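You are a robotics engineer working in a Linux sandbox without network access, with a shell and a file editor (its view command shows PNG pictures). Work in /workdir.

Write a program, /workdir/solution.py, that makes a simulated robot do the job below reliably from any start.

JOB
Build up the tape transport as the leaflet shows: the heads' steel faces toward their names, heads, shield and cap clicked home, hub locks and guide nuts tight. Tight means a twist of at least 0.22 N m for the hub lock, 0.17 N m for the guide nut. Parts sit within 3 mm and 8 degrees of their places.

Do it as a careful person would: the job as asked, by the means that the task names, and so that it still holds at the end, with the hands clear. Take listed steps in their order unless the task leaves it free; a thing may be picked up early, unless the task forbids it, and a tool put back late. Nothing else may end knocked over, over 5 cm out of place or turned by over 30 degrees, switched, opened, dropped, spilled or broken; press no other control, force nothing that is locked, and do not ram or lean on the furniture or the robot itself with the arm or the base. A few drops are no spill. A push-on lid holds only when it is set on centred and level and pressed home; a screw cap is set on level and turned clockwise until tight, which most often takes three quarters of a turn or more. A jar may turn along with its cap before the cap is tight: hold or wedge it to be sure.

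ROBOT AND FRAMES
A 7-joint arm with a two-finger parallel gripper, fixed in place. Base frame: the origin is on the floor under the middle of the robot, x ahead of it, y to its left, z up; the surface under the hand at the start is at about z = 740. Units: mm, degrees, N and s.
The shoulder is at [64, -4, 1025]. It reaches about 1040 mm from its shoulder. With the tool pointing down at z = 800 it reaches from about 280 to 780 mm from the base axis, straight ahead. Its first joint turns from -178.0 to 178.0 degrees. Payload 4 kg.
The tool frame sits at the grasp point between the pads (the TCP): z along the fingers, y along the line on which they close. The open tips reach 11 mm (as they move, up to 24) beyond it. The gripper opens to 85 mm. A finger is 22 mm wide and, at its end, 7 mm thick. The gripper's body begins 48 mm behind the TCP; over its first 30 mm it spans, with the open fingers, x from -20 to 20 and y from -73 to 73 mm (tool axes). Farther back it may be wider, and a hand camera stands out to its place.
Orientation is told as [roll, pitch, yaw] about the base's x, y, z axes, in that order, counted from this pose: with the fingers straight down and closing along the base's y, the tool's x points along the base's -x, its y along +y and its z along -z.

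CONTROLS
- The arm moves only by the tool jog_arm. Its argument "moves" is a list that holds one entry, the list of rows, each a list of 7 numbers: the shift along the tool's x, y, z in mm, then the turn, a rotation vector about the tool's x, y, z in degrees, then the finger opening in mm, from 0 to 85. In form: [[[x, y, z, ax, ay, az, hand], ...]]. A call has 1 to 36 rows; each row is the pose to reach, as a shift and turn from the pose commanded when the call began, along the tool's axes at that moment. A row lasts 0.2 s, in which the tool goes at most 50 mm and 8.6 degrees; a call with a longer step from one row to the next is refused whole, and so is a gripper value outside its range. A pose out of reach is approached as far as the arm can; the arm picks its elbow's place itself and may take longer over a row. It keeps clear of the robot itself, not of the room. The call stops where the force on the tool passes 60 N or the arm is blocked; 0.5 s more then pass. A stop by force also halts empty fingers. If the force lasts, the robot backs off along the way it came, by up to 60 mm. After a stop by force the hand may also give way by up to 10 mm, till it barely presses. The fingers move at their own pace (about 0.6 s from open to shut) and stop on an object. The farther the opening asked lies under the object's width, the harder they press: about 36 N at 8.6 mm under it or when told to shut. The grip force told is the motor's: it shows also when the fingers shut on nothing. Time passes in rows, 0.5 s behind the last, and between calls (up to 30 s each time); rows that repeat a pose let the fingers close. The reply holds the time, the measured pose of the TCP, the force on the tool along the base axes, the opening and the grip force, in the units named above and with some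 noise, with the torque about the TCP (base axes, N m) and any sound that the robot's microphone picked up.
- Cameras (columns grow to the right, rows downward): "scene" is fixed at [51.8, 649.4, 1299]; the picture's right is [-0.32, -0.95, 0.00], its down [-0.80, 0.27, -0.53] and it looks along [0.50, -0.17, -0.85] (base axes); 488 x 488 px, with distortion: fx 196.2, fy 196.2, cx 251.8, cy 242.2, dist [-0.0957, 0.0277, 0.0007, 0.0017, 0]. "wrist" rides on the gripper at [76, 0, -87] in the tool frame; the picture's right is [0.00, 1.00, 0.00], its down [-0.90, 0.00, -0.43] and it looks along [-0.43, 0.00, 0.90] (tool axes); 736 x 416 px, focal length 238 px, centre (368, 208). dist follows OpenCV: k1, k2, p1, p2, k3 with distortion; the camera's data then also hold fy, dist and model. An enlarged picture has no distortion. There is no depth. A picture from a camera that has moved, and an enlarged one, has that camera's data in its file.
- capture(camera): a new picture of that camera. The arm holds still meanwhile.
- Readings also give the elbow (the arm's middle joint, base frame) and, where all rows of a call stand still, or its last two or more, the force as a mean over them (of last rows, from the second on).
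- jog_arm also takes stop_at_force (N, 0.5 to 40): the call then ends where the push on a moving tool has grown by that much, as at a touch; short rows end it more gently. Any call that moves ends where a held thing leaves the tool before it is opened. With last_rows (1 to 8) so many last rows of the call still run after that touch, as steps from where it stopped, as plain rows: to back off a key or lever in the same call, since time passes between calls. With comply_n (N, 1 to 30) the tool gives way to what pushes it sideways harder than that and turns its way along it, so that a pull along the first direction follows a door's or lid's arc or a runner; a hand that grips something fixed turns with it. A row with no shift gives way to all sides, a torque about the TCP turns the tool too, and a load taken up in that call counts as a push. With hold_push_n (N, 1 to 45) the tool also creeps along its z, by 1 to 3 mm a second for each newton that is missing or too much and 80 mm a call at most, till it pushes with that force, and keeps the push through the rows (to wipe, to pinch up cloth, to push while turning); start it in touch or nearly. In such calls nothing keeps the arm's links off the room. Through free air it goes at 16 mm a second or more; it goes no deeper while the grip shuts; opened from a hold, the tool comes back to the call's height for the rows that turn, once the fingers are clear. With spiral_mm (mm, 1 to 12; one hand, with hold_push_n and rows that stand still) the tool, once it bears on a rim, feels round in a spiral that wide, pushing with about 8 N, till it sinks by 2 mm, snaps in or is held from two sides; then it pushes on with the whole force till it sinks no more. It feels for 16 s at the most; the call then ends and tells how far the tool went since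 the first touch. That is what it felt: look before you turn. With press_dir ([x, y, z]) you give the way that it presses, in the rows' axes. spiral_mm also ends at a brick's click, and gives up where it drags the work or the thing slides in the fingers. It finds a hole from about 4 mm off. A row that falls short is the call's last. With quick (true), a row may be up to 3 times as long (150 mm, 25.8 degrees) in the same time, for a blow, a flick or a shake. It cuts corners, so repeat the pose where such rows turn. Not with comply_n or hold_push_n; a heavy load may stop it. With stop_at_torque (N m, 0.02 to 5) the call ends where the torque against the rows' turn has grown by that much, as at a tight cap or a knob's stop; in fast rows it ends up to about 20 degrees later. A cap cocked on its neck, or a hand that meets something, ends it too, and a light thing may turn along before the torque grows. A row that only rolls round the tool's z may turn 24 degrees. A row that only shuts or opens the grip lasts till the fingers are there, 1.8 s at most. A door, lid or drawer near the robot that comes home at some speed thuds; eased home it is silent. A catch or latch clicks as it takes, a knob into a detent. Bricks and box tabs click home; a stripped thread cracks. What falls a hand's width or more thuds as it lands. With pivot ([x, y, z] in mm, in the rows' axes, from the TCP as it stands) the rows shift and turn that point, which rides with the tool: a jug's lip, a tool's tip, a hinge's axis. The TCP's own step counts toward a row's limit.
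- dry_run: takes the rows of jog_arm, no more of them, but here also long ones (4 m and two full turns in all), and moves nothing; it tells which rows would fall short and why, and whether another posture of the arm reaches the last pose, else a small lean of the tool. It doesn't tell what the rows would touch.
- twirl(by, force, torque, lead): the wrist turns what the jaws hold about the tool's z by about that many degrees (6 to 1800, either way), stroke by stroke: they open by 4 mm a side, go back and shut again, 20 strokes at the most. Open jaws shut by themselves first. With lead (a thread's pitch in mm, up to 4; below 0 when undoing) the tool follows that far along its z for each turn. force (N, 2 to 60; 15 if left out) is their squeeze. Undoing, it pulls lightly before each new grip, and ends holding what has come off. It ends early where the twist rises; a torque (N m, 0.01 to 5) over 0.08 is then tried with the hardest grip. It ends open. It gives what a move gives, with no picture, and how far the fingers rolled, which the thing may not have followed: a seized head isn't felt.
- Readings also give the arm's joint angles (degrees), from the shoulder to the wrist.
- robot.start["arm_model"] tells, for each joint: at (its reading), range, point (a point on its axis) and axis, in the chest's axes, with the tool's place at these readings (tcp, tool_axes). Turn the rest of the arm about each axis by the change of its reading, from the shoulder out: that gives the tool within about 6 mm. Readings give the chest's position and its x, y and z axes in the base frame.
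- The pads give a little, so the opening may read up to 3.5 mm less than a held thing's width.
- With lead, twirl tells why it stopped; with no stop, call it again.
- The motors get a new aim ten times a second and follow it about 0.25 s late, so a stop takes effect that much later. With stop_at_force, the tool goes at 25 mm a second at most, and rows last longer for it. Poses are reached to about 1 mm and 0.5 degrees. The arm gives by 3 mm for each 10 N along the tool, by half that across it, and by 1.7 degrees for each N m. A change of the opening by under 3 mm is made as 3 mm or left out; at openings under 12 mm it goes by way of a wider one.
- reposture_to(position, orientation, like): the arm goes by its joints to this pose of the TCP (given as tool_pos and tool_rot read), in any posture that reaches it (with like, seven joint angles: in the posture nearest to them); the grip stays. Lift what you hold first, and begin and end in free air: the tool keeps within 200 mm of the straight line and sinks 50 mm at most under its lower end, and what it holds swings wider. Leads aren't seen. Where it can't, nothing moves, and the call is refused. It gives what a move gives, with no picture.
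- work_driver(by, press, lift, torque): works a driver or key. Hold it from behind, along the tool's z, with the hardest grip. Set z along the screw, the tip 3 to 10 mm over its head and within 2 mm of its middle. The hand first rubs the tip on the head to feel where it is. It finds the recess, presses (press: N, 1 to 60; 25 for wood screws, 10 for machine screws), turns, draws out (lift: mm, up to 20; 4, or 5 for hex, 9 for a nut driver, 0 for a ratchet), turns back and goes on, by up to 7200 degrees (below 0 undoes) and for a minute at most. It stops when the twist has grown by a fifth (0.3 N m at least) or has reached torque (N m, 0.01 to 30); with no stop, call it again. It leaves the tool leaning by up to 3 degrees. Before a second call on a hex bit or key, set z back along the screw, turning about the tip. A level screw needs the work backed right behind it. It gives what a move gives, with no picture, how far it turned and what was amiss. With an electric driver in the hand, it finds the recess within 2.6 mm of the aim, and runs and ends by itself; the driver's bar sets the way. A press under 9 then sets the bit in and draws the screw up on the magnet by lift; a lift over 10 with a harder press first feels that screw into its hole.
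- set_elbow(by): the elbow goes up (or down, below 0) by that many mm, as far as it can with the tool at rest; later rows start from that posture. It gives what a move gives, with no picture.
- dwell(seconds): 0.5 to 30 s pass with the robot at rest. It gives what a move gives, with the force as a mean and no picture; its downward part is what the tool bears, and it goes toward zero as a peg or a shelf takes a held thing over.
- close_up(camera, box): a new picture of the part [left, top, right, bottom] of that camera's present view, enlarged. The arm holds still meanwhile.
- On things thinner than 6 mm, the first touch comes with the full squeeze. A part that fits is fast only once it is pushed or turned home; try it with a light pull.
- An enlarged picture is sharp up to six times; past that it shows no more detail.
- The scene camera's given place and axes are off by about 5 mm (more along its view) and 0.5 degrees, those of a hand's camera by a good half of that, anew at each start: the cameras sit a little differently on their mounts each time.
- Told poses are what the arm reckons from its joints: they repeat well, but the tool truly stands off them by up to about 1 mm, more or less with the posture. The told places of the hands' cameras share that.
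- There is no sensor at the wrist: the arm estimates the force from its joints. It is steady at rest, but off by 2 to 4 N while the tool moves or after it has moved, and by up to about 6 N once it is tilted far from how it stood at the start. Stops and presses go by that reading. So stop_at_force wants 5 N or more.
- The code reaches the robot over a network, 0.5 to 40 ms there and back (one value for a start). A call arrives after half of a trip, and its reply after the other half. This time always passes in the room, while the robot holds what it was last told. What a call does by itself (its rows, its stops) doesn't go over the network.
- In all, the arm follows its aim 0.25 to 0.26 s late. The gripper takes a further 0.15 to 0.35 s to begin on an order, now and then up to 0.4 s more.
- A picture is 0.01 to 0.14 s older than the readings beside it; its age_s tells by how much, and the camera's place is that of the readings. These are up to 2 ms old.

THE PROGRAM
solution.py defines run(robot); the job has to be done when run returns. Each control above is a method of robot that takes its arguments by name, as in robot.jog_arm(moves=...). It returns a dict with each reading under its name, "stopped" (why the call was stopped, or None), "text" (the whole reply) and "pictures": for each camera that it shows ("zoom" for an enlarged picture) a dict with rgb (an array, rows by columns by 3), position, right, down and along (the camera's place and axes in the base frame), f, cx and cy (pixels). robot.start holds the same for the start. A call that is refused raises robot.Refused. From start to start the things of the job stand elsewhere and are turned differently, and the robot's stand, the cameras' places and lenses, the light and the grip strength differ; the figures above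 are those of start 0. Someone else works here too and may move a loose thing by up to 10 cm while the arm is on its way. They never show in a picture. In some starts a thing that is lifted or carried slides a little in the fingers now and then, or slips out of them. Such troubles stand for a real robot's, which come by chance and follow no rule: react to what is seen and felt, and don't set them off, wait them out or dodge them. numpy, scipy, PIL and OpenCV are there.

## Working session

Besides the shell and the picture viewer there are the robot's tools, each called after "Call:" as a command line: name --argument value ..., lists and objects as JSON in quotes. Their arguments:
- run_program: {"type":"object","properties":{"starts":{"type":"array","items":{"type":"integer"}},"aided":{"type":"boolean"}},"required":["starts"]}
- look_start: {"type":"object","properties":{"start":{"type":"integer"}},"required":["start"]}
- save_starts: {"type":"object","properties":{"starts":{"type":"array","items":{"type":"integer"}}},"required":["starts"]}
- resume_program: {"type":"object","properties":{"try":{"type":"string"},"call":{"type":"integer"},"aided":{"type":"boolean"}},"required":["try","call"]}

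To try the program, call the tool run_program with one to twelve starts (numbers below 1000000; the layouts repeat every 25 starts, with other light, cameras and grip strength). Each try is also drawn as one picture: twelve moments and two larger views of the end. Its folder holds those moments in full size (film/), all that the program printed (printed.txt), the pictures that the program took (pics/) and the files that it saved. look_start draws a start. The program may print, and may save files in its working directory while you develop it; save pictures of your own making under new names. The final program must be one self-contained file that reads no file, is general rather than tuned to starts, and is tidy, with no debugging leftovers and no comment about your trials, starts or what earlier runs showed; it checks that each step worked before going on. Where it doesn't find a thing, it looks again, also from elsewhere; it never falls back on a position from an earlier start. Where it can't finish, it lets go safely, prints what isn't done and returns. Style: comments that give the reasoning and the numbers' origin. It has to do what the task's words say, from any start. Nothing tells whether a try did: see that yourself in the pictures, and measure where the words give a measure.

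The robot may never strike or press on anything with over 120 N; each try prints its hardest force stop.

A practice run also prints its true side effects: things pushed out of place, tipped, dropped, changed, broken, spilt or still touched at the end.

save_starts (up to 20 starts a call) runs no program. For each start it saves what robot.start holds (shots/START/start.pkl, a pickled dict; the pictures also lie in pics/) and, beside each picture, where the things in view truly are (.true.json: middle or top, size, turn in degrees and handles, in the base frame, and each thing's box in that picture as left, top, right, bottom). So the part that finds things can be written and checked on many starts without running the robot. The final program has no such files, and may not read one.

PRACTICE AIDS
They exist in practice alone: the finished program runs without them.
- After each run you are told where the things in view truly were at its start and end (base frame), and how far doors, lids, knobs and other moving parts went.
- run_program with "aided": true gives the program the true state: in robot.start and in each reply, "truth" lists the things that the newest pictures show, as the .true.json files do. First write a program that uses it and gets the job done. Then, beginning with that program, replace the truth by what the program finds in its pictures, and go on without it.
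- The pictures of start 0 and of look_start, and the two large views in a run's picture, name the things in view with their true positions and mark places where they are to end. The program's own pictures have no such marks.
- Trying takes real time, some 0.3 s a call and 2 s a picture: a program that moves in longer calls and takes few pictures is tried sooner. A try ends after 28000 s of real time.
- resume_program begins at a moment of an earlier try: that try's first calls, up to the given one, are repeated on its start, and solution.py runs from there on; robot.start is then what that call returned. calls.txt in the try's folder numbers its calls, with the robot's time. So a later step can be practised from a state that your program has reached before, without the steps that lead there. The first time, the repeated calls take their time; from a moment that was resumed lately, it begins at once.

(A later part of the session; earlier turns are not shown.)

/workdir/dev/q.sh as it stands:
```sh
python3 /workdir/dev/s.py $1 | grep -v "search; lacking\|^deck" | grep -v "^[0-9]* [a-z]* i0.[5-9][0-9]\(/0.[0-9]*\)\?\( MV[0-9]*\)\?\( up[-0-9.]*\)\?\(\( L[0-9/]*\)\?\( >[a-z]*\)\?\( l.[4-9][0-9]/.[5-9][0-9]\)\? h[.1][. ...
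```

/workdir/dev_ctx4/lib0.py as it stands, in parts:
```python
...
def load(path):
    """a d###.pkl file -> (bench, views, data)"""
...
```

Call:
run_program --starts '[14,15,16,17,18,19,0,1,2,3]'

```text
start 14: the program ran to its end; ended at 2075 s after 913 calls; force stops 0; side effects: none; picture: runs/044_start14/film.png
truly, at the start (base frame, mm): transport deck middle [334.0, -349.0, 794.0], turned -135.0 degrees; reel table middle [622.0, -276.0, 758.0], turned -135.0 degrees; hub adaptor middle [747.0, -188.0, 763.0], turned 176.0 degrees; guide flange middle [546.0, -228.0, 752.0], turned -135.0 degrees; guide flange middle [638.0, -42.0, 752.0], turned -133.0 degrees; guide sleeve middle [602.0, -73.0, 756.0], turned 38.0 degrees; reel table middle [262.0, -636.0, 758.0], turned -135.0 degrees; hub adaptor middle [149.0, -861.0, 755.0], turned 142.0 degrees; guide flange middle [360.0, -650.0, 744.0], turned -36.0 degrees; guide flange middle [-18.0, -689.0, 744.0], turned -152.0 degrees; guide sleeve middle [131.0, -602.0, 756.0], turned 61.0 degrees; pinch roller middle [229.0, -799.0, 748.0], turned -135.0 degrees; hub lock middle [690.0, -71.0, 753.0], turned -75.0 degrees; guide nut middle [523.0, -171.0, 754.0], turned 85.0 degrees; hub lock middle [175.0, -711.0, 756.0], turned 163.0 degrees; guide nut middle [253.0, -744.0, 751.0], turned -167.0 degrees
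truly, at the end (base frame, mm): transport deck middle [334.0, -350.0, 794.0], turned -135.0 degrees; reel table middle [451.0, -326.0, 801.0], turned -150.0 degrees; hub adaptor middle [452.0, -326.0, 812.0], turned 161.0 degrees; reel table middle [310.0, -467.0, 801.0], turned -120.0 degrees; hub adaptor middle [310.0, -467.0, 812.0], turned 112.0 degrees; guide flange middle [194.0, -419.0, 796.0], turned 23.0 degrees; guide flange middle [194.0, -419.0, 820.0], turned -137.0 degrees; pinch roller middle [210.0, -341.0, 801.0], turned -60.0 degrees; hub lock middle [310.0, -467.0, 835.0], turned 135.0 degrees; guide nut middle [403.0, -209.0, 830.0], turned 54.0 degrees; hub lock middle [451.0, -325.0, 835.0], turned 177.0 degrees; guide nut middle [194.0, -419.0, 830.0], turned -128.0 degrees; black erase head middle [349.0, -291.0, 804.0], turned -135.0 degrees; red record head middle [319.0, -321.0, 803.0], turned -135.0 degrees; green play head middle [290.0, -350.0, 804.0], turned -135.0 degrees; head shield middle [320.0, -321.0, 828.0], turned -135.0 degrees
Setback: the hub lock has moved
Setback: the hub lock is not where it was
All parts are fitted.

start 15: the program ran to its end; ended at 1780 s after 642 calls; force stops 0; side effects: none; picture: runs/044_start15/film.png
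truly, at the start (base frame, mm): transport deck middle [424.0, 410.0, 794.0], turned -45.0 degrees; reel table middle [346.0, 677.0, 758.0], turned 39.0 degrees; hub adaptor middle [204.0, 788.0, 763.0], turned -56.0 degrees; guide flange middle [233.0, 530.0, 752.0], turned -15.0 degrees; guide flange middle [19.0, 633.0, 750.0], turned -14.0 degrees; guide sleeve middle [236.0, 604.0, 756.0], turned 69.0 degrees; reel table middle [672.0, 297.0, 758.0], turned -45.0 degrees; hub adaptor middle [806.0, 274.0, 760.0], turned 116.0 degrees; guide flange middle [595.0, 249.0, 752.0], turned -45.0 degrees; guide flange middle [666.0, 78.0, 752.0], turned -85.0 degrees; guide sleeve middle [584.0, 170.0, 756.0], turned -157.0 degrees; pinch roller middle [733.0, 6.0, 748.0], turned 81.0 degrees; hub lock middle [129.0, 709.0, 756.0], turned 46.0 degrees; guide nut middle [114.0, 656.0, 754.0], turned 74.0 degrees; hub lock middle [747.0, 153.0, 756.0], turned 134.0 degrees; guide nut middle [741.0, 349.0, 746.0], turned -141.0 degrees
truly, at the end (base frame, mm): transport deck middle [424.0, 410.0, 794.0], turned -45.0 degrees; reel table middle [401.0, 528.0, 801.0], turned 39.0 degrees; hub adaptor middle [400.0, 528.0, 812.0], turned -26.0 degrees; guide flange middle [284.0, 480.0, 820.0], turned -98.0 degrees; reel table middle [542.0, 386.0, 801.0], turned -15.0 degrees; hub adaptor middle [542.0, 387.0, 812.0], turned 175.0 degrees; guide flange middle [494.0, 271.0, 796.0], turned -15.0 degrees; guide flange middle [494.0, 270.0, 820.0], turned -55.0 degrees; guide sleeve middle [494.0, 271.0, 808.0], turned -142.0 degrees; pinch roller middle [416.0, 286.0, 801.0], turned 111.0 degrees; hub lock middle [400.0, 528.0, 835.0], turned -2.0 degrees; guide nut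 middle [284.0, 480.0, 830.0], turned 27.0 degrees; hub lock middle [542.0, 386.0, 835.0], turned 144.0 degrees; guide nut middle [494.0, 270.0, 830.0], turned -113.0 degrees; head shield middle [396.0, 396.0, 828.0], turned 135.0 degrees; roller cap middle [416.0, 286.0, 816.0], turned 89.0 degrees
Setback: the reel table is not where it was
Setback: the play head did not lie right between the fingers
Setback: the hand was stopped on its way
Setback: the guide flange is not on its seat
Setback: the hand was stopped on its way
All parts are fitted.

start 16: the program ran to its end; ended at 1762 s after 621 calls; force stops 0; side effects: none; picture: runs/044_start16/film.png
truly, at the start (base frame, mm): transport deck middle [424.0, 339.0, 794.0], turned -45.0 degrees; reel table middle [311.0, 587.0, 758.0], turned -45.0 degrees; hub adaptor middle [230.0, 688.0, 763.0], turned -69.0 degrees; guide flange middle [231.0, 490.0, 752.0], turned -140.0 degrees; guide flange middle [213.0, 560.0, 752.0], turned -45.0 degrees; guide sleeve middle [82.0, 587.0, 756.0], turned -169.0 degrees; reel table middle [672.0, 226.0, 758.0], turned -45.0 degrees; hub adaptor middle [853.0, 189.0, 755.0], turned -22.0 degrees; guide flange middle [732.0, 315.0, 744.0], turned 130.0 degrees; guide flange middle [748.0, 47.0, 752.0], turned 33.0 degrees; guide sleeve middle [790.0, 57.0, 750.0], turned -143.0 degrees; pinch roller middle [625.0, 103.0, 756.0], turned -74.0 degrees; hub lock middle [114.0, 645.0, 756.0], turned 109.0 degrees; guide nut middle [141.0, 519.0, 754.0], turned -176.0 degrees; hub lock middle [677.0, 68.0, 756.0], turned -24.0 degrees; guide nut middle [723.0, -63.0, 746.0], turned -74.0 degrees
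truly, at the end (base frame, mm): transport deck middle [424.0, 340.0, 794.0], turned -45.0 degrees; reel table middle [400.0, 458.0, 801.0], turned -74.0 degrees; hub adaptor middle [400.0, 458.0, 812.0], turned -113.0 degrees; guide flange middle [285.0, 409.0, 796.0], turned -155.0 degrees; guide flange middle [285.0, 409.0, 820.0], turned -60.0 degrees; reel table middle [542.0, 316.0, 801.0], turned -30.0 degrees; hub adaptor middle [542.0, 316.0, 812.0], turned -52.0 degrees; guide flange middle [494.0, 200.0, 796.0], turned 176.0 degrees; guide flange middle [494.0, 200.0, 820.0], turned 63.0 degrees; guide sleeve middle [493.0, 200.0, 808.0], turned -117.0 degrees; pinch roller middle [416.0, 215.0, 801.0], turned -60.0 degrees; hub lock middle [400.0, 457.0, 835.0], turned 62.0 degrees; guide nut middle [284.0, 409.0, 830.0], turned 167.0 degrees; hub lock middle [542.0, 316.0, 835.0], turned -15.0 degrees; guide nut middle [494.0, 200.0, 830.0], turned -60.0 degrees; head shield middle [396.0, 326.0, 828.0], turned -45.0 degrees
All parts are fitted.

start 17: the program ran to its end; ended at 1686 s after 599 calls; force stops 0; side effects: none; picture: runs/044_start17/film.png
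truly, at the start (base frame, mm): transport deck middle [424.0, 339.0, 794.0], turned -45.0 degrees; reel table middle [339.0, 593.0, 758.0], turned 134.0 degrees; hub adaptor middle [214.0, 723.0, 763.0], turned 47.0 degrees; guide flange middle [287.0, 518.0, 752.0], turned -18.0 degrees; guide flange middle [105.0, 580.0, 752.0], turned -131.0 degrees; guide sleeve middle [167.0, 497.0, 756.0], turned -81.0 degrees; reel table middle [672.0, 215.0, 758.0], turned -45.0 degrees; hub adaptor middle [754.0, 144.0, 763.0], turned -45.0 degrees; guide flange middle [578.0, 190.0, 752.0], turned -80.0 degrees; guide flange middle [668.0, -19.0, 752.0], turned -102.0 degrees; guide sleeve middle [792.0, 25.0, 748.0], turned -16.0 degrees; pinch roller middle [699.0, 92.0, 756.0], turned 83.0 degrees; hub lock middle [258.0, 650.0, 756.0], turned 81.0 degrees; guide nut middle [179.0, 664.0, 754.0], turned 44.0 degrees; hub lock middle [835.0, 209.0, 748.0], turned -103.0 degrees; guide nut middle [845.0, 103.0, 746.0], turned -24.0 degrees
truly, at the end (base frame, mm): transport deck middle [424.0, 340.0, 794.0], turned -45.0 degrees; reel table middle [401.0, 457.0, 801.0], turned 134.0 degrees; hub adaptor middle [401.0, 457.0, 812.0], turned 33.0 degrees; guide flange middle [284.0, 410.0, 796.0], turned -62.0 degrees; guide flange middle [285.0, 409.0, 820.0], turned -162.0 degrees; guide sleeve middle [285.0, 409.0, 808.0], turned -96.0 degrees; reel table middle [542.0, 316.0, 801.0], turned -30.0 degrees; hub adaptor middle [542.0, 316.0, 812.0], turned -30.0 degrees; guide flange middle [494.0, 200.0, 796.0], turned -19.0 degrees; guide flange middle [494.0, 200.0, 820.0], turned -73.0 degrees; pinch roller middle [416.0, 215.0, 801.0], turned 106.0 degrees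; hub lock middle [400.0, 457.0, 835.0], turned 42.0 degrees; guide nut middle [284.0, 409.0, 830.0], turned 7.0 degrees; hub lock middle [542.0, 316.0, 835.0], turned -115.0 degrees; guide nut middle [494.0, 200.0, 830.0], turned -71.0 degrees; black erase head middle [366.0, 354.0, 803.0], turned -45.0 degrees
All parts are fitted.

start 18: the program ran to its end; ended at 1324 s after 493 calls; force stops 0; side effects: none; picture: runs/044_start18/film.png
truly, at the start (base frame, mm): transport deck middle [400.0, 354.0, 794.0], turned 43.0 degrees; reel table middle [276.0, 622.0, 758.0], turned -45.0 degrees; hub adaptor middle [114.0, 694.0, 763.0], turned -155.0 degrees; guide flange middle [228.0, 546.0, 752.0], turned -45.0 degrees; guide flange middle [69.0, 604.0, 752.0], turned -145.0 degrees; guide sleeve middle [5.0, 592.0, 756.0], turned 10.0 degrees; reel table middle [636.0, 262.0, 758.0], turned -45.0 degrees; hub adaptor middle [801.0, 235.0, 759.0], turned -41.0 degrees; guide flange middle [409.0, 112.0, 750.0], turned 108.0 degrees; guide flange middle [629.0, 146.0, 752.0], turned 84.0 degrees; pinch roller middle [648.0, 84.0, 756.0], turned 141.0 degrees; hub lock middle [150.0, 518.0, 756.0], turned -169.0 degrees; guide nut middle [158.0, 772.0, 753.0], turned 7.0 degrees; hub lock middle [754.0, 137.0, 756.0], turned 25.0 degrees; guide nut middle [738.0, 300.0, 746.0], turned 138.0 degrees; black erase head middle [184.0, 605.0, 758.0], turned 29.0 degrees
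truly, at the end (base frame, mm): transport deck middle [400.0, 354.0, 794.0], turned 43.0 degrees; reel table middle [282.0, 335.0, 801.0], turned -62.0 degrees; hub adaptor middle [282.0, 335.0, 812.0], turned 87.0 degrees; guide flange middle [228.0, 546.0, 752.0], turned -45.0 degrees; guide flange middle [69.0, 604.0, 752.0], turned -145.0 degrees; guide sleeve middle [5.0, 592.0, 756.0], turned 10.0 degrees; reel table middle [430.0, 470.0, 801.0], turned -18.0 degrees; hub adaptor middle [429.0, 470.0, 812.0], turned -16.0 degrees; guide flange middle [408.0, 111.0, 749.0], turned 108.0 degrees; guide flange middle [629.0, 146.0, 752.0], turned 84.0 degrees; pinch roller middle [648.0, 84.0, 756.0], turned 141.0 degrees; hub lock middle [282.0, 335.0, 835.0], turned 156.0 degrees; guide nut middle [158.0, 773.0, 752.0], turned 8.0 degrees; hub lock middle [429.0, 470.0, 835.0], turned 38.0 degrees; guide nut middle [738.0, 300.0, 746.0], turned 138.0 degrees; black erase head middle [383.0, 296.0, 804.0], turned 43.0 degrees
Setback: the hand was stopped on its way
Setback: the hand was stopped on its way
Setback: the hub lock has moved
Setback: the hub lock is not where it was
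Setback: it found no way there; nothing moved
Setback: it found no way there; nothing moved
Setback: it found no way there; nothing moved
Setback: it found no way there; nothing moved
Setback: it found no way there; nothing moved
Setback: it found no way there; nothing moved
Setback: it found no way there; nothing moved
Setback: it found no way there; nothing moved
Setback: it found no way there; nothing moved
Setback: it found no way there; nothing moved
Setback: it found no way there; nothing moved
Setback: it found no way there; nothing moved
Setback: it found no way there; nothing moved
Setback: it found no way there; nothing moved
Setback: it found no way there; nothing moved
Setback: it found no way there; nothing moved
Setback: it found no way there; nothing moved
Setback: it found no way there; nothing moved
Setback: it found no way there; nothing moved
Setback: it found no way there; nothing moved
Not fitted: record head, play head, shield, guide flange, guide flange, guide sleeve, guide sleeve, guide flange, guide flange, guide nut, guide nut, pinch roller, cap

start 19: the program ran to its end; ended at 1779 s after 645 calls; force stops 0; side effects: none; picture: runs/044_start19/film.png
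truly, at the start (base frame, mm): transport deck middle [460.0, 375.0, 794.0], turned -45.0 degrees; reel table middle [346.0, 622.0, 758.0], turned -45.0 degrees; hub adaptor middle [294.0, 707.0, 763.0], turned 44.0 degrees; guide flange middle [298.0, 546.0, 752.0], turned -45.0 degrees; guide flange middle [54.0, 599.0, 750.0], turned 34.0 degrees; guide sleeve middle [109.0, 631.0, 756.0], turned -5.0 degrees; reel table middle [707.0, 262.0, 758.0], turned -45.0 degrees; hub adaptor middle [878.0, 207.0, 760.0], turned -99.0 degrees; guide flange middle [598.0, 215.0, 752.0], turned 43.0 degrees; guide flange middle [791.0, 140.0, 752.0], turned 30.0 degrees; guide sleeve middle [604.0, 137.0, 756.0], turned -100.0 degrees; pinch roller middle [749.0, 37.0, 755.0], turned -102.0 degrees; hub lock middle [194.0, 654.0, 756.0], turned -45.0 degrees; guide nut middle [135.0, 684.0, 751.0], turned -136.0 degrees; hub lock middle [688.0, 124.0, 756.0], turned -131.0 degrees; guide nut middle [674.0, 55.0, 754.0], turned 156.0 degrees
truly, at the end (base frame, mm): transport deck middle [460.0, 375.0, 794.0], turned -45.0 degrees; reel table middle [436.0, 493.0, 801.0], turned -45.0 degrees; hub adaptor middle [436.0, 493.0, 812.0], turned 44.0 degrees; guide flange middle [320.0, 445.0, 796.0], turned -45.0 degrees; guide flange middle [320.0, 445.0, 820.0], turned -48.0 degrees; reel table middle [577.0, 351.0, 801.0], turned -45.0 degrees; hub adaptor middle [577.0, 351.0, 812.0], turned -129.0 degrees; guide flange middle [530.0, 235.0, 820.0], turned 88.0 degrees; guide flange middle [529.0, 235.0, 796.0], turned 45.0 degrees; guide sleeve middle [529.0, 235.0, 808.0], turned -75.0 degrees; pinch roller middle [451.0, 251.0, 801.0], turned 35.0 degrees; hub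 lock middle [436.0, 492.0, 835.0], turned -73.0 degrees; guide nut middle [320.0, 444.0, 830.0], turned -150.0 degrees; hub lock middle [577.0, 351.0, 835.0], turned -133.0 degrees; guide nut middle [529.0, 235.0, 830.0], turned 164.0 degrees; head shield middle [431.0, 361.0, 828.0], turned -45.0 degrees
Setback: the hub lock did not lie right between the fingers
Setback: the hub lock is not where it was
Setback: the fingers met something
All parts are fitted.

start 0: the program ran to its end; ended at 1708 s after 614 calls; force stops 0; side effects: none; picture: runs/044_start0/film.png
truly, at the start (base frame, mm): transport deck middle [389.0, 375.0, 794.0], turned -45.0 degrees; reel table middle [276.0, 622.0, 758.0], turned -45.0 degrees; hub adaptor middle [186.0, 725.0, 763.0], turned 64.0 degrees; guide flange middle [214.0, 521.0, 752.0], turned -33.0 degrees; guide flange middle [178.0, 595.0, 752.0], turned -45.0 degrees; guide sleeve middle [143.0, 517.0, 756.0], turned 53.0 degrees; reel table middle [636.0, 262.0, 758.0], turned -45.0 degrees; hub adaptor middle [719.0, 179.0, 763.0], turned -45.0 degrees; guide flange middle [744.0, 322.0, 744.0], turned 88.0 degrees; guide flange middle [576.0, 130.0, 752.0], turned 172.0 degrees; guide sleeve middle [771.0, 274.0, 748.0], turned -89.0 degrees; pinch roller middle [636.0, 97.0, 756.0], turned -109.0 degrees; hub lock middle [141.0, 637.0, 756.0], turned -75.0 degrees; guide nut middle [18.0, 602.0, 754.0], turned -110.0 degrees; hub lock middle [713.0, 78.0, 756.0], turned -19.0 degrees; guide nut middle [787.0, 143.0, 752.0], turned -101.0 degrees
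truly, at the end (base frame, mm): transport deck middle [389.0, 375.0, 794.0], turned -45.0 degrees; reel table middle [365.0, 493.0, 801.0], turned -60.0 degrees; hub adaptor middle [365.0, 493.0, 812.0], turned 50.0 degrees; guide flange middle [249.0, 445.0, 796.0], turned -77.0 degrees; guide flange middle [249.0, 444.0, 820.0], turned -60.0 degrees; reel table middle [506.0, 351.0, 801.0], turned -30.0 degrees; hub adaptor middle [507.0, 351.0, 812.0], turned -15.0 degrees; guide flange middle [459.0, 235.0, 820.0], turned 58.0 degrees; guide flange middle [459.0, 235.0, 796.0], turned -173.0 degrees; guide sleeve middle [459.0, 235.0, 808.0], turned -135.0 degrees; pinch roller middle [381.0, 251.0, 801.0], turned -79.0 degrees; hub lock middle [365.0, 492.0, 835.0], turned -120.0 degrees; guide nut middle [249.0, 444.0, 830.0], turned -156.0 degrees; hub lock middle [506.0, 351.0, 835.0], turned 11.0 degrees; guide nut middle [458.0, 235.0, 830.0], turned -135.0 degrees; head shield middle [361.0, 361.0, 828.0], turned -45.0 degrees
All parts are fitted.

start 1: the program ran to its end; ended at 1843 s after 684 calls; force stops 0; side effects: none; picture: runs/044_start1/film.png
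truly, at the start (base frame, mm): transport deck middle [490.0, 40.0, 794.0], turned -90.0 degrees; reel table middle [585.0, 295.0, 758.0], turned -90.0 degrees; hub adaptor middle [555.0, 491.0, 761.0], turned -99.0 degrees; guide flange middle [497.0, 275.0, 752.0], turned -90.0 degrees; guide flange middle [459.0, 370.0, 752.0], turned 44.0 degrees; guide sleeve middle [439.0, 310.0, 756.0], turned -90.0 degrees; reel table middle [585.0, -215.0, 758.0], turned -90.0 degrees; hub adaptor middle [585.0, -332.0, 763.0], turned -90.0 degrees; guide flange middle [450.0, -182.0, 752.0], turned 138.0 degrees; guide flange middle [423.0, -451.0, 744.0], turned -46.0 degrees; guide sleeve middle [573.0, -421.0, 750.0], turned -175.0 degrees; pinch roller middle [439.0, -240.0, 756.0], turned -20.0 degrees; hub lock middle [346.0, 479.0, 756.0], turned 153.0 degrees; guide nut middle [458.0, 479.0, 754.0], turned -93.0 degrees; hub lock middle [506.0, -246.0, 756.0], turned 88.0 degrees; guide nut middle [657.0, -329.0, 750.0], turned -76.0 degrees
truly, at the end (base frame, mm): transport deck middle [490.0, 40.0, 794.0], turned -90.0 degrees; reel table middle [557.0, 140.0, 801.0], turned -105.0 degrees; hub adaptor middle [556.0, 140.0, 812.0], turned -111.0 degrees; guide flange middle [441.0, 188.0, 820.0], turned 29.0 degrees; reel table middle [557.0, -60.0, 801.0], turned -75.0 degrees; hub adaptor middle [557.0, -60.0, 812.0], turned -60.0 degrees; guide flange middle [441.0, -108.0, 796.0], turned -162.0 degrees; guide flange middle [441.0, -108.0, 820.0], turned -16.0 degrees; pinch roller middle [396.0, -43.0, 801.0], turned -5.0 degrees; hub lock middle [556.0, -60.0, 835.0], turned 77.0 degrees; guide nut middle [440.0, 188.0, 830.0], turned -131.0 degrees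; hub lock middle [556.0, 140.0, 835.0], turned 114.0 degrees; guide nut middle [440.0, -108.0, 830.0], turned -105.0 degrees; black erase head middle [460.0, 91.0, 803.0], turned -90.0 degrees; red record head middle [460.0, 50.0, 803.0], turned -90.0 degrees; green play head middle [460.0, 7.0, 803.0], turned -90.0 degrees
Setback: the hand was stopped on its way
Setback: the record head did not lie right between the fingers
Setback: the guide nut slipped out
All parts are fitted.

start 2: the program ran to its end; ended at 1824 s after 650 calls; force stops 0; side effects: none; picture: runs/044_start2/film.png
truly, at the start (base frame, mm): transport deck middle [436.0, 342.0, 791.0], turned 45.0 degrees; reel table middle [311.0, 587.0, 758.0], turned -45.0 degrees; hub adaptor middle [248.0, 670.0, 763.0], turned -33.0 degrees; guide flange middle [264.0, 480.0, 752.0], turned -127.0 degrees; guide flange middle [129.0, 580.0, 752.0], turned 144.0 degrees; guide sleeve middle [209.0, 588.0, 756.0], turned 171.0 degrees; reel table middle [670.0, 307.0, 758.0], turned 36.0 degrees; hub adaptor middle [754.0, 144.0, 763.0], turned -45.0 degrees; guide flange middle [589.0, 223.0, 752.0], turned 126.0 degrees; guide flange middle [880.0, 136.0, 744.0], turned 154.0 degrees; guide sleeve middle [840.0, 205.0, 748.0], turned -118.0 degrees; pinch roller middle [648.0, 37.0, 756.0], turned 144.0 degrees; hub lock middle [40.0, 550.0, 756.0], turned -28.0 degrees; guide nut middle [173.0, 622.0, 754.0], turned -158.0 degrees; hub lock middle [787.0, 25.0, 748.0], turned -57.0 degrees; guide nut middle [776.0, 219.0, 751.0], turned 47.0 degrees
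truly, at the end (base frame, mm): transport deck middle [436.0, 343.0, 791.0], turned 45.0 degrees; reel table middle [319.0, 320.0, 800.0], turned -61.0 degrees; hub adaptor middle [319.0, 320.0, 811.0], turned -123.0 degrees; guide flange middle [576.0, 411.0, 790.0], turned -142.0 degrees; guide flange middle [366.0, 204.0, 820.0], turned 83.0 degrees; guide sleeve middle [367.0, 204.0, 808.0], turned 126.0 degrees; reel table middle [461.0, 460.0, 796.0], turned 51.0 degrees; hub adaptor middle [461.0, 461.0, 807.0], turned -15.0 degrees; guide flange middle [367.0, 203.0, 796.0], turned 139.0 degrees; guide flange middle [578.0, 412.0, 814.0], turned -163.0 degrees; pinch roller middle [561.0, 334.0, 796.0], turned 144.0 degrees; hub lock middle [319.0, 320.0, 834.0], turned -96.0 degrees; guide nut middle [577.0, 412.0, 824.0], turned 155.0 degrees; hub lock middle [462.0, 461.0, 830.0], turned -56.0 degrees; guide nut middle [367.0, 204.0, 830.0], turned 101.0 degrees; head shield middle [451.0, 315.0, 825.0], turned -135.0 degrees
All parts are fitted.

start 3: the program ran to its end; ended at 1832 s after 658 calls; force stops 0; side effects: none; picture: runs/044_start3/film.png
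truly, at the start (base frame, mm): transport deck middle [424.0, 410.0, 794.0], turned -45.0 degrees; reel table middle [327.0, 670.0, 758.0], turned 44.0 degrees; hub adaptor middle [220.0, 802.0, 763.0], turned 73.0 degrees; guide flange middle [233.0, 532.0, 752.0], turned -96.0 degrees; guide flange middle [213.0, 631.0, 752.0], turned -45.0 degrees; guide sleeve middle [197.0, 565.0, 756.0], turned -45.0 degrees; reel table middle [672.0, 297.0, 758.0], turned -45.0 degrees; hub adaptor middle [743.0, 190.0, 763.0], turned 62.0 degrees; guide flange middle [593.0, 218.0, 752.0], turned -166.0 degrees; guide flange middle [848.0, 228.0, 748.0], turned 59.0 degrees; guide sleeve middle [617.0, 142.0, 756.0], turned 90.0 degrees; pinch roller middle [665.0, 108.0, 756.0], turned -118.0 degrees; hub lock middle [261.0, 726.0, 756.0], turned 34.0 degrees; guide nut middle [41.0, 643.0, 754.0], turned 28.0 degrees; hub lock middle [774.0, 52.0, 748.0], turned 5.0 degrees; guide nut middle [834.0, 149.0, 746.0], turned 105.0 degrees
truly, at the end (base frame, mm): transport deck middle [424.0, 411.0, 794.0], turned -45.0 degrees; reel table middle [401.0, 528.0, 801.0], turned 29.0 degrees; hub adaptor middle [400.0, 528.0, 812.0], turned 13.0 degrees; guide flange middle [284.0, 480.0, 820.0], turned -60.0 degrees; reel table middle [542.0, 387.0, 801.0], turned -30.0 degrees; hub adaptor middle [542.0, 387.0, 812.0], turned 92.0 degrees; guide flange middle [494.0, 271.0, 796.0], turned -151.0 degrees; guide flange middle [494.0, 271.0, 820.0], turned 134.0 degrees; guide sleeve middle [494.0, 271.0, 808.0], turned 104.0 degrees; pinch roller middle [416.0, 286.0, 801.0], turned -87.0 degrees; hub lock middle [400.0, 528.0, 835.0], turned 1.0 degrees; guide nut middle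 [284.0, 480.0, 830.0], turned -20.0 degrees; hub lock middle [542.0, 387.0, 835.0], turned 35.0 degrees; guide nut middle [494.0, 271.0, 830.0], turned 151.0 degrees; black erase head middle [366.0, 425.0, 803.0], turned -45.0 degrees; head shield middle [396.0, 396.0, 828.0], turned 135.0 degrees
All parts are fitted.
```

```bash
cd /workdir; sh dev/q.sh 044 | head -150
```

```text
/044_start3 grip 35.3 ['t=1830'] ['11:48:24']
053 plahea i0.47/0.38 MV6 up-0.00 L7/8 >mat h.67 p0.4
104 guinut i0.46
105 guinut i0.47
106 guinut i0.49 L15/15 h.75 p6.1 p6.1 v.74(-0.1,-0.6,6.2) s920 s900 s320T v.77 ok
113 pinrol i0.76 MV8 h.69 p24.3 p24.0 h.69 p24.6 p24.3 p-0.5S v.77 ok
120 cap i0.58 l.56/.54 h.56(-0.2,2.0) p8.7 p1.8* p1.1 v.71(-0.3,-0.4,1.3) ok
/044_start1 grip 30.2 ['t=1842'] ['11:48:32']
041 erahea i0.58/0.43 up0.01 L52/37 l.41/.75
   SETBACK the hand was stopped on its way t=660 call=233 F=[-1.4 -1.7 1.6] w=14.3 stopped in row 4: the held thing left the tool; the commanded pose is now t [571.7 322.3 882.4]
050 rechea i0.56/0.43 up-0.00 L8/8 >mat
   SETBACK the record head did not lie right between the fingers t=773 call=284 F=[ 0.8 2.1 -1.1] w=43.7 [410. 254.5 787. ]
060 plahea i0.62/0.41 up0.00 L52/37 J h.84 p5.7 p3.5* p-0.5 v.66 ok
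107 guinut i0.60 up0.94 L7/15
   SETBACK the guide nut slipped out t=1517 call=593 F=[-2. -0.9 0.3] w=13.9 stopped in row 5: the held thing left the tool; the commanded pose is now t [ 663.8 -326.2 795.3]
044_start18 grip 32.4 ['t=712'] ['11:31:02']
012 hubada i0.73 l.49/.59
   SETBACK the hand was stopped on its way t=200 call=88 F=[-1.4 0.3 0.6] w=41.1 stopped in row 5: the held thing left the tool; the commanded pose is now t [152. 671.8 894.8]
020 hubada i0.73 L17/22
   SETBACK the hand was stopped on its way t=280 call=129 F=[-0.2 1.1 1.1] w=40.7 stopped in row 6: the held thing left the tool; the commanded pose is now t [744.5 303.2 889.6]
035 hubloc i0.81 L8/7 l.03/.10
   SETBACK the hub lock has moved t=499 call=202 F=[-2.1 0. 0.3] w=47.4 [751.8 136.4 814.4]
037 hubloc i0.05/0.03 MV25 up0.19
   SETBACK the hub lock is not where it was t=506 call=207 F=[-1.1 -0.4 2.1] w=85.1 [733.8 127.6 838.1]
051 rechea i0.67/0.44 up0.00 L67/23
    untangle [99.9, 49.4, -27.3, 136.1, 80.8, 83.5, 125.3] [120.21 44.85 0. 136.89 78.76 63.39 129.16]
   SETBACK it found no way there; nothing moved t=738 call=279 F=[ 0.2 -0.5 -1.2] w=39.6 [180. 334.9 896.3] out of reach, approached as far as the arm can: row 1 (row 1: the arm would meet the robot's
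053 rechea i0.65/0.45 up0.00 L67/23
    untangle [102.3, 47.8, -23.6, 136.2, 81.1, 80.4, 121.3] [119.97 44.45 0. 136.93 79.31 63.31 124.29]
   SETBACK it found no way there; nothing moved t=788 call=296 F=[-1.7 -0.2 0.4] w=39.2 [179.3 337. 899.5]
054 rechea i0.67/0.52 up0.00 L67/23
    untangle [110.0, 46.6, -15.1, 136.4, 82.1, 75.7, 141.3] [121.42 45.06 0. 136.84 80.97 64.83 143.04]
   SETBACK it found no way there; nothing moved t=821 call=309 F=[ 0.6 -1.5 -1.5] w=39.2 [171.1 348.6 900.7]
055 rechea i0.68/0.52 up0.00 L67/23
    untangle [110.1, 46.0, -14.4, 136.4, 82.0, 74.8, 140.5] [121.01 44.58 0. 136.8 80.83 64.55 142.19]
   SETBACK it found no way there; nothing moved t=854 call=322 F=[ 0.1 -1.7 0.6] w=39.6 [174.2 347.7 899.7]
056 rechea i0.64/0.48 up0.00 L67/23
    untangle [109.6, 46.2, -15.0, 136.5, 82.1, 75.2, 140.0] [120.96 44.66 0. 136.93 80.94 64.54 141.68]
   SETBACK it found no way there; nothing moved t=884 call=335 F=[-0.9 -0.3 -0.1] w=39.2 [173.4 347. 900.1]
057 rechea i0.66/0.49 up0.00 L67/23
    untangle [110.4, 45.9, -13.5, 136.3, 81.7, 74.3, 138.7] [120.63 44.68 0. 136.79 80.65 64.69 140.22]
   SETBACK it found no way there; nothing moved t=911 call=344 F=[-2.1 -0.6 0. ] w=39.6 [176.1 346. 899.6]
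058 rechea i0.67/0.53 up0.00 L67/23
    untangle [110.9, 45.9, -13.4, 136.3, 81.7, 74.1, 140.6] [121.07 44.64 0. 136.74 80.65 64.6 142.14]
   SETBACK it found no way there; nothing moved t=937 call=353 F=[-0.3 1.2 -1.8] w=38.9 [172.6 347.5 880.3] out of reach, approached as far as the arm can: row 1 (row 1: the arm would meet the robot's
059 rechea i0.66/0.51 up0.00 L67/23
    untangle [111.7, 45.7, -12.0, 136.5, 81.2, 72.9, 137.5] [120.89 44.67 0. 136.89 80.22 64.47 138.86]
   SETBACK it found no way there; nothing moved t=962 call=362 F=[ 0.6 -1.9 -1.5] w=39.2 [175.2 343.8 882.7] out of reach, approached as far as the arm can: row 1 (row 1: the arm would meet the robot'
060 rechea i0.65/0.52 up0.00 L67/23
    untangle [110.1, 46.3, -14.6, 136.5, 81.9, 75.0, 139.9] [121.19 44.83 0. 136.97 80.85 64.61 141.52]
   SETBACK it found no way there; nothing moved t=992 call=373 F=[-1.6 0.7 -1.4] w=39.2 [173.8 346.9 900. ]
061 rechea i0.66/0.52 up0.00 L67/23
    untangle [110.2, 46.3, -14.6, 136.2, 82.0, 75.2, 141.8] [121.29 44.84 0. 136.63 80.78 64.68 143.53]
   SETBACK it found no way there; nothing moved t=1023 call=386 F=[-1. -0.9 -1.2] w=38.9 [171. 348.8 881. ] out of reach, approached as far as the arm can: row 1 (row 1: the arm would meet the robot's
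062 rechea i0.68/0.51 up0.00 L67/23
    untangle [109.8, 46.4, -15.2, 136.5, 82.3, 75.6, 141.1] [121.33 44.9 0. 136.88 81.07 64.71 142.76]
   SETBACK it found no way there; nothing moved t=1052 call=397 F=[ 0. -1.3 -2. ] w=39.6 [172. 348.4 900.2]
063 rechea i0.68/0.50 up0.00 L67/23
    untangle [110.0, 45.8, -13.8, 136.5, 81.8, 74.1, 138.1] [120.52 44.48 0. 136.96 80.77 64.31 139.59]
   SETBACK it found no way there; nothing moved t=1083 call=408 F=[-0.4 -1.3 -0.1] w=39.2 [175.6 345.2 900.7]
064 rechea i0.65/0.51 up0.00 L67/23
    untangle [111.8, 45.8, -12.3, 136.5, 81.7, 73.3, 139.9] [121.13 44.78 0. 136.88 80.74 64.6 141.31]
   SETBACK it found no way there; nothing moved t=1112 call=419 F=[ 0.9 -1.1 -0.9] w=39.2 [173.1 346.5 883.2] out of reach, approached as far as the arm can: row 1 (row 1: the arm would meet the robot
065 rechea i0.67/0.49 up0.00 L67/23
    untangle [111.6, 46.3, -12.6, 136.5, 82.0, 73.7, 139.5] [121.18 45.12 0. 136.89 80.99 64.71 140.94]
   SETBACK it found no way there; nothing moved t=1137 call=428 F=[-1. -1.4 -0.4] w=38.9 [173.1 346.9 900.9]
067 rechea i0.67/0.44 up0.00 L67/23
    untangle [102.3, 48.3, -24.1, 136.5, 81.5, 80.9, 122.2] [120.29 44.7 0. 137.24 79.84 63.38 125.15]
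   SETBACK it found no way there; nothing moved t=1181 call=441 F=[-0.7 -1.2 -0.3] w=39.2 [178.3 337.8 900.7]
068 rechea i0.67/0.52 up0.00 L67/23
    untangle [111.0, 46.2, -13.7, 136.3, 82.0, 74.5, 142.3] [121.37 44.81 0. 136.7 80.86 64.83 143.91]
   SETBACK it found no way there; nothing moved t=1212 call=452 F=[-0.3 -2.5 -0.2] w=38.9 [171.3 349.6 899.9]
069 rechea i0.65/0.51 up0.00 L67/23
    untangle [111.8, 46.0, -12.2, 136.5, 81.7, 73.5, 139.5] [121.13 44.92 0. 136.95 80.85 64.77 140.7 ]
   SETBACK it found no way there; nothing moved t=1240 call=463 F=[ 0.6 -1.9 -0.1] w=39.6 [174.1 346.2 899.8]
070 rechea i0.66/0.48 up0.00 L67/23
    untangle [110.9, 46.2, -13.3, 136.5, 82.1, 74.2, 140.1] [121.05 44.86 0. 136.94 81.04 64.66 141.62]
   SETBACK it found no way there; nothing moved t=1267 call=472 F=[-2.4 -1.4 -1.9] w=39.2 [173.4 347.1 900. ]
071 rechea i0.68/0.52 up0.00 L67/23
    untangle [110.0, 46.3, -14.9, 136.3, 82.0, 75.4, 141.4] [121.26 44.83 0. 136.8 80.92 64.78 143.02]
   SETBACK it found no way there; nothing moved t=1295 call=481 F=[ 0.9 0.7 -0.7] w=38.9 [171.7 348.6 899.8]
072 rechea i0.68/0.52 up0.00 L67/23
    untangle [111.6, 46.0, -12.8, 136.4, 82.1, 73.9, 141.5] [121.31 44.91 0. 136.91 81.24 64.82 142.78]
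   SETBACK it found no way there; nothing moved t=1323 call=492 F=[-1.5 -0.6 -0.6] w=39.2 [171.4 348.9 882.6] out of reach, approached as far as the arm can: row 1 (row 1: the arm would meet the robot
044_start19 grip 23.7 ['t=1777'] ['11:46:42']
   SETBACK the hub lock did not lie right between the fingers t=448 call=172 F=[ 0.2 -1.3 1. ] w=46.7 [688.5 124.2 775.6]
031 hubloc i0.01/0.01 MV24 up0.53
   SETBACK the hub lock is not where it was t=455 call=177 F=[-0.5 -1.5 0.5] w=85.1 [666.5 125.7 837.4]
   SETBACK the fingers met something t=994 call=408 F=[-0.2 -0.8 10.1] w=47.7 [600. 216.5 776.4]
/044_start0 grip 35.2 ['t=1706'] ['11:45:45']
044_start16 grip 26.2 ['t=1760'] ['11:46:15']
080 guisle i0.69 up-0.00 L30/60 h.90 loc0.48(1.9,0.2) p-1.3 v.82(1.6,0.4,0.3) ok
044_start15 grip 36.3 ['t=1778'] ['11:46:12']
007 reetab i0.06/0.05 MV25 up0.90
   SETBACK the reel table is not where it was t=135 call=58 F=[-0.6 -0.9 -0.7] w=85.2 [654.2 281.5 837.9]
038 erahea i0.52/0.37 up0.00 L52/37 l.36/.74 h.89 p5.7 p4.2* p0.2 v.68(-0.7,-0.5,1.2) ok
048 plahea i0.63/0.45 up0.00 >mat
   SETBACK the play head did not lie right between the fingers t=738 call=268 F=[-1. -1. 0.6] w=44.4 [132. 594.2 786.7]
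   SETBACK the hand was stopped on its way t=910 call=355 F=[-0.9 -1.9 0.4] w=23.2 stopped in row 11: the held thing left the tool; the commanded pose is now [279.7 485.1 875.9]
   v.19(-0.5,0.3,35.2)
   SETBACK the guide flange is not on its seat t=919 call=361 F=[-0.3 -1.9 1.3] w=85.2 [278.9 457.9 877.2]
087 guifla i0.73 up0.93 L14/8
   SETBACK the hand was stopped on its way t=1114 call=465 F=[ 0. -2.3 -0.1] w=20.8 stopped in row 11: the held thing left the tool; the commanded pose is now [222.3 560.1 875. ] heard: thud
090 guifla i0.74 h.84 p0.8 v.81(-0.6,0.2,1.8). PUSHED0.4F ok
101 guinut i0.71 h.79 p6.9 p6.9 v.81(-0.3,-0.2,7.6) s910 s900 s373T v.83(-0.1,0.5,1.5) ok
044_start14 grip 39.1 ['t=2073'] ['11:46:52']
022 hubloc i0.77 up0.91 L17/7 l.00/.02
   SETBACK the hub lock has moved t=357 call=200 F=[-0.6 -1.7 1.4] w=47.2 [694.3 -66.9 811.3]
031 hubloc i0.04 MV26 up0.29
   SETBACK the hub lock is not where it was t=556 call=263 F=[-0.4 0.3 0.2] w=85.2 [693.7 -67.5 838.6]
/044_start2 grip 35.7 ['t=1822'] ['11:47:34']
007 reetab i0.65 L0/1 h.74 loc0.45(0.5,-0.2) p1.2 v.72 ok
017 hubada i0.59 L8/6 l.41/.49 h.75 p1.4 v.77 ok
114 cap i0.57/0.40 up0.00 L23/67 h.83 loc0.30(1.8,-0.3) h.84 loc0.33(1.9,-0.3) p2.2 p1.7* p1.0 v.77(-0.4,0.0,2.1) ok
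044_start17 grip 25.8 ['t=1684'] ['11:45:32']
```

```bash
cd /workdir; grep -A9 "d051_" runs/044_start18/log.txt | cut -c1-520; echo; grep -A30 "d022_" runs/044_start14/log.txt | cut -c1-150 | head -32; grep -B7 "fingers met" runs/044_start19/log.txt | cut -c1-200; python3 - <<'E'
import pickle
S=pickle.load(open('/workdir/runs/044_start18/start.pkl','rb')); print(S['arm_model']['range'], S['chest position'],S['arm_model']['point'][:2])
E
```

```text
record head inspect 2 0.67 rival 0.44 (was 0.46) [149.19 398.18 757.92] moved [0.06 0.78 0.03] up [ 1. -0.  0.] d051_inspect t=720 call=275 F=[-0.1 -1.   0.5] w=85.1 
  plan c=7.4 lean 67/23 t=24 open=39 to deck hold [  0.71  -1.    29.59 176.54  -0.   -35.12]
  untangle [99.9, 49.4, -27.3, 136.1, 80.8, 83.5, 125.3] [120.21  44.85   0.   136.89  78.76  63.39 129.16]
SETBACK it found no way there; nothing moved t=738 call=279 F=[ 0.2 -0.5 -1.2] w=39.6  [180.  334.9 896.3] out of reach, approached as far as the arm can: row 1 (row 1: the arm would meet the robot's body; short by 4.0 mm and 0.0 degrees)
  JOINTS [ 76.82  39.33   0.    92.76  -1.92  62.91 129.49] [46.4, 52.8, -55.2, 91.4, 36.9, 73.2, 94.7] (np.float64(0.32730956670024375), 0.33429678251689304)
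record head inspect 2 0.65 rival 0.53 (was 0.67) [149.02 398.06 757.92] moved [-0.16 -0.13 -0.01] up [1. 0. 0.] d052_inspect t=755 call=288 F=[-1.8  0.1  0. ] w=84.7 
record head inspect 4 0.65 rival 0.45 (was 0.67) [148.99 398.1  757.94] moved [-0.17 -0.11  0.04] up [ 1. -0.  0.] d053_inspect t=769 call=292 F=[-1.7  0.1 -1.4] w=84.7 
  plan c=7.4 lean 67/23 t=24 open=39 to deck hold [  0.71  -1.    29.59 176.54  -0.   -35.12]
  untangle [102.3, 47.8, -23.6, 136.2, 81.1, 80.4, 121.3] [119.97  44.45   0.   136.93  79.31  63.31 124.29]
SETBACK it found no way there; nothing moved t=788 call=296 F=[-1.7 -0.2  0.4] w=39.2  [179.3 337.  899.5] 

hub lock inspect 2 0.77 rival 0.33 (was 0.79) [687.67 -73.21 746.93] moved [ 0.03 -0.15  0.34] up [-0.3  -0.3   0.91] d022_inspect t=348 call=196 F=[2
  plan c=1.1 lean 17/7 t=32 open=47 to deck hold [ -1.17   0.    26.72   0.   172.5    0.  ]
  JOINTS [ 0.07 69.01  0.   33.55 12.58 90.   44.06] [166.7, -74.5, 128.7, 35.0, 58.7, 97.7, 32.0] (np.float64(0.41288069908695824), 0.267704929177983
  last 0.00/0.02 [ 1.38  2.22 -0.  ] d023_last
SETBACK the hub lock has moved t=357 call=200 F=[-0.6 -1.7  1.4] w=47.2  [694.3 -66.9 811.3] 
  JOINTS [-81.28  53.39  -0.    62.95  -1.88  48.79  51.05] [81.6, -57.4, 145.5, 63.8, 34.5, 52.6, 32.0] (np.float64(2.3764160083731514), 0.1913038905
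  JOINTS [-82.03  53.31  -0.    63.23  -2.06  48.46 -82.91] [83.3, -55.9, 152.0, 64.1, 27.6, 50.6, -98.3] (np.float64(0.6837969637365222), 0.106491885
hub lock inspect 2 0.79 rival 0.00 (was 0.90) [ 175.21 -710.74  748.2 ] moved [-0.05 -0.59 -0.  ] up [ 0. -0.  1.] d024_inspect t=373 call=209 F=[ 1.3
  plan c=0.6 lean 8/7 t=32 open=47 to deck hold [ -1.17   0.    26.72   0.   172.5    0.  ]
  JOINTS [-81.2   63.42  -0.    43.39  -0.98  65.84   6.55] [83.6, -68.7, 135.0, 44.5, 43.5, 71.0, -9.4] (np.float64(0.718663869396554), 0.13308511673
  last 0.80/0.77 [-0.06  0.16  0.  ] d025_last
  down [-0.5   0.43  0.19  0.07 -0.12 -0.01] t=384 call=215 F=[1.1 0.8 1.7] w=47.2 
  grip 32 t=386 call=216 F=[0.5 0.6 1.9] w=32.0  39.7
  JOINTS [-39.07  32.06  -0.    96.61   1.23  44.29  -6.97] [114.2, -36.7, 142.8, 97.7, 30.7, 48.4, -29.4] (np.float64(1.2057712903716393), 0.46336203
  hold 0.81 [0.21 0.1  0.  ] [-0.   -0.21 -0.  ] d026_hold t=394 call=221 F=[ 1.6 -1.2 -0.8] w=32.0 
  locate 0.56 [ 0.27  0.28 -0.    0.01  0.    0.04] d027_locate
  close [-0.3  -0.03  0.27] [-0.08 -0.   -0.24]
  put left 3.5 [-0.3   0.26  3.47] t=402 call=227 F=[-0.2 -1.5  2.3] w=32.0 stopped in row 12: the force on the tool changed by as much as was asked; 
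  put left 3.5 [-0.4   0.36  3.47] t=404 call=228 F=[-1.9  0.2  2.6] w=32.0 stopped in row 4: the force on the tool changed by as much as was asked; t
  JOINTS [-41.23  23.28  -0.   105.21  -2.47  36.38 -37.65] [116.7, -24.9, 154.2, 106.0, 15.4, 37.0, -50.8] (np.float64(1.6877413400974624), 0.2472402
  JOINTS [-40.09  22.67  -0.   106.14  -2.3   36.37  95.82] [95.5, -35.9, 116.9, 107.6, 46.8, 47.4, 54.2] (np.float64(0.7450776256405551), 0.342082056
  verify 0.83 [-0.26 -0.46  3.65  0.49  0.13  0.  ] [0.83 0.83 0.83 0.77 0.38 0.36] d028_verify
  JOINTS [-39.67  35.42  -0.    86.73   0.22  57.96  -5.25] [119.8, -38.3, 150.3, 87.6, 21.0, 59.8, -19.7] (np.float64(0.9034962720220477), 0.26777418
  locate 0.64 [-0.2  -0.28 -0.01 -0.01  0.02 -0.01] d029_locate
  down [-0.13  0.38  0.54 -0.23 -0.09 -0.15] t=428 call=244 F=[ 0.5 -1.3  2.1] w=44.0 
  screw [-0.04 -0.55 26.91] t=492 call=245 F=[ 0.5 -1.1  2.1] w=47.6  fingers rolled: 870.0 | strokes: 6
  screw [-0.33 -0.41 26.31] t=530 call=246 F=[1.5 0.3 1. ] w=47.6 the twist at the wrist rose to the torque asked for fingers rolled: 208.0 | strokes:
  JOINTS [-40.38  22.92  -0.   104.68  -1.6   37.54   5.7 ] [90.6, -48.4, 98.9, 106.2, 62.2, 62.4, -47.5] (np.float64(0.1660750041552457), 0.241153167
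  JOINTS [-41.48  22.47  -0.   105.64  -2.64  37.   -82.33] [114.5, -24.4, 151.8, 106.5, 16.2, 37.7, -96.4] (np.float64(0.5505376741361142), 0.1107469
  verify 0.85 [ 0.16 -0.18 -0.3  -0.08  0.07  0.  ] [0.85 0.83 0.82 0.42 0.36 0.36] d030_verify
  DONE t=542 call=255 F=[0.  0.3 0.3] w=85.2  0.1 11:25:41 {}
  DONE t=976 call=399 F=[-0.5 -0.2  0.1] w=85.1  0.1 11:34:09 {}
  review cap 0.81 0.56 [ 0.21 -0.45 -2.07]
guide flange inspect 2 0.82 rival 0.00 (was 0.80) [598.97 215.49 748.19] moved [-0.19  0.15 -0.02] up [0. 0. 1.] d074_inspect t=986 call=403 F=[-0.7 -1.5  0.4] w=85.1 
  plan c=0.9 lean 0/0 t=32 open=47 to deck hold [  0.    0.   24.8   0.  180.    0. ]
  last 0.84/0.82 [0.03 0.01 0.  ] d075_last
  down [-0.18 -0.84 -3.71 -0.14 -0.47  0.1 ] t=993 call=407 F=[ 0.4 -1.4  5.5] w=47.7 
  down [ 0.03 -1.48 -3.41 -0.14 -0.37  0.1 ] t=994 call=408 F=[-0.2 -0.8 10.1] w=47.7 
SETBACK the fingers met something t=994 call=408 F=[-0.2 -0.8 10.1] w=47.7  [600.  216.5 776.4] 
[[-175.0, 175.0], [-126.0, 126.0], [-175.0, 175.0], [2.0, 145.0], [-175.0, 175.0], [-117.0, 117.0], [-175.0, 175.0]] [-0.1, 0.0, 1024.8] [[60.0, 0.0, -128.4], [64.0, -3.6, 0.0]]
```

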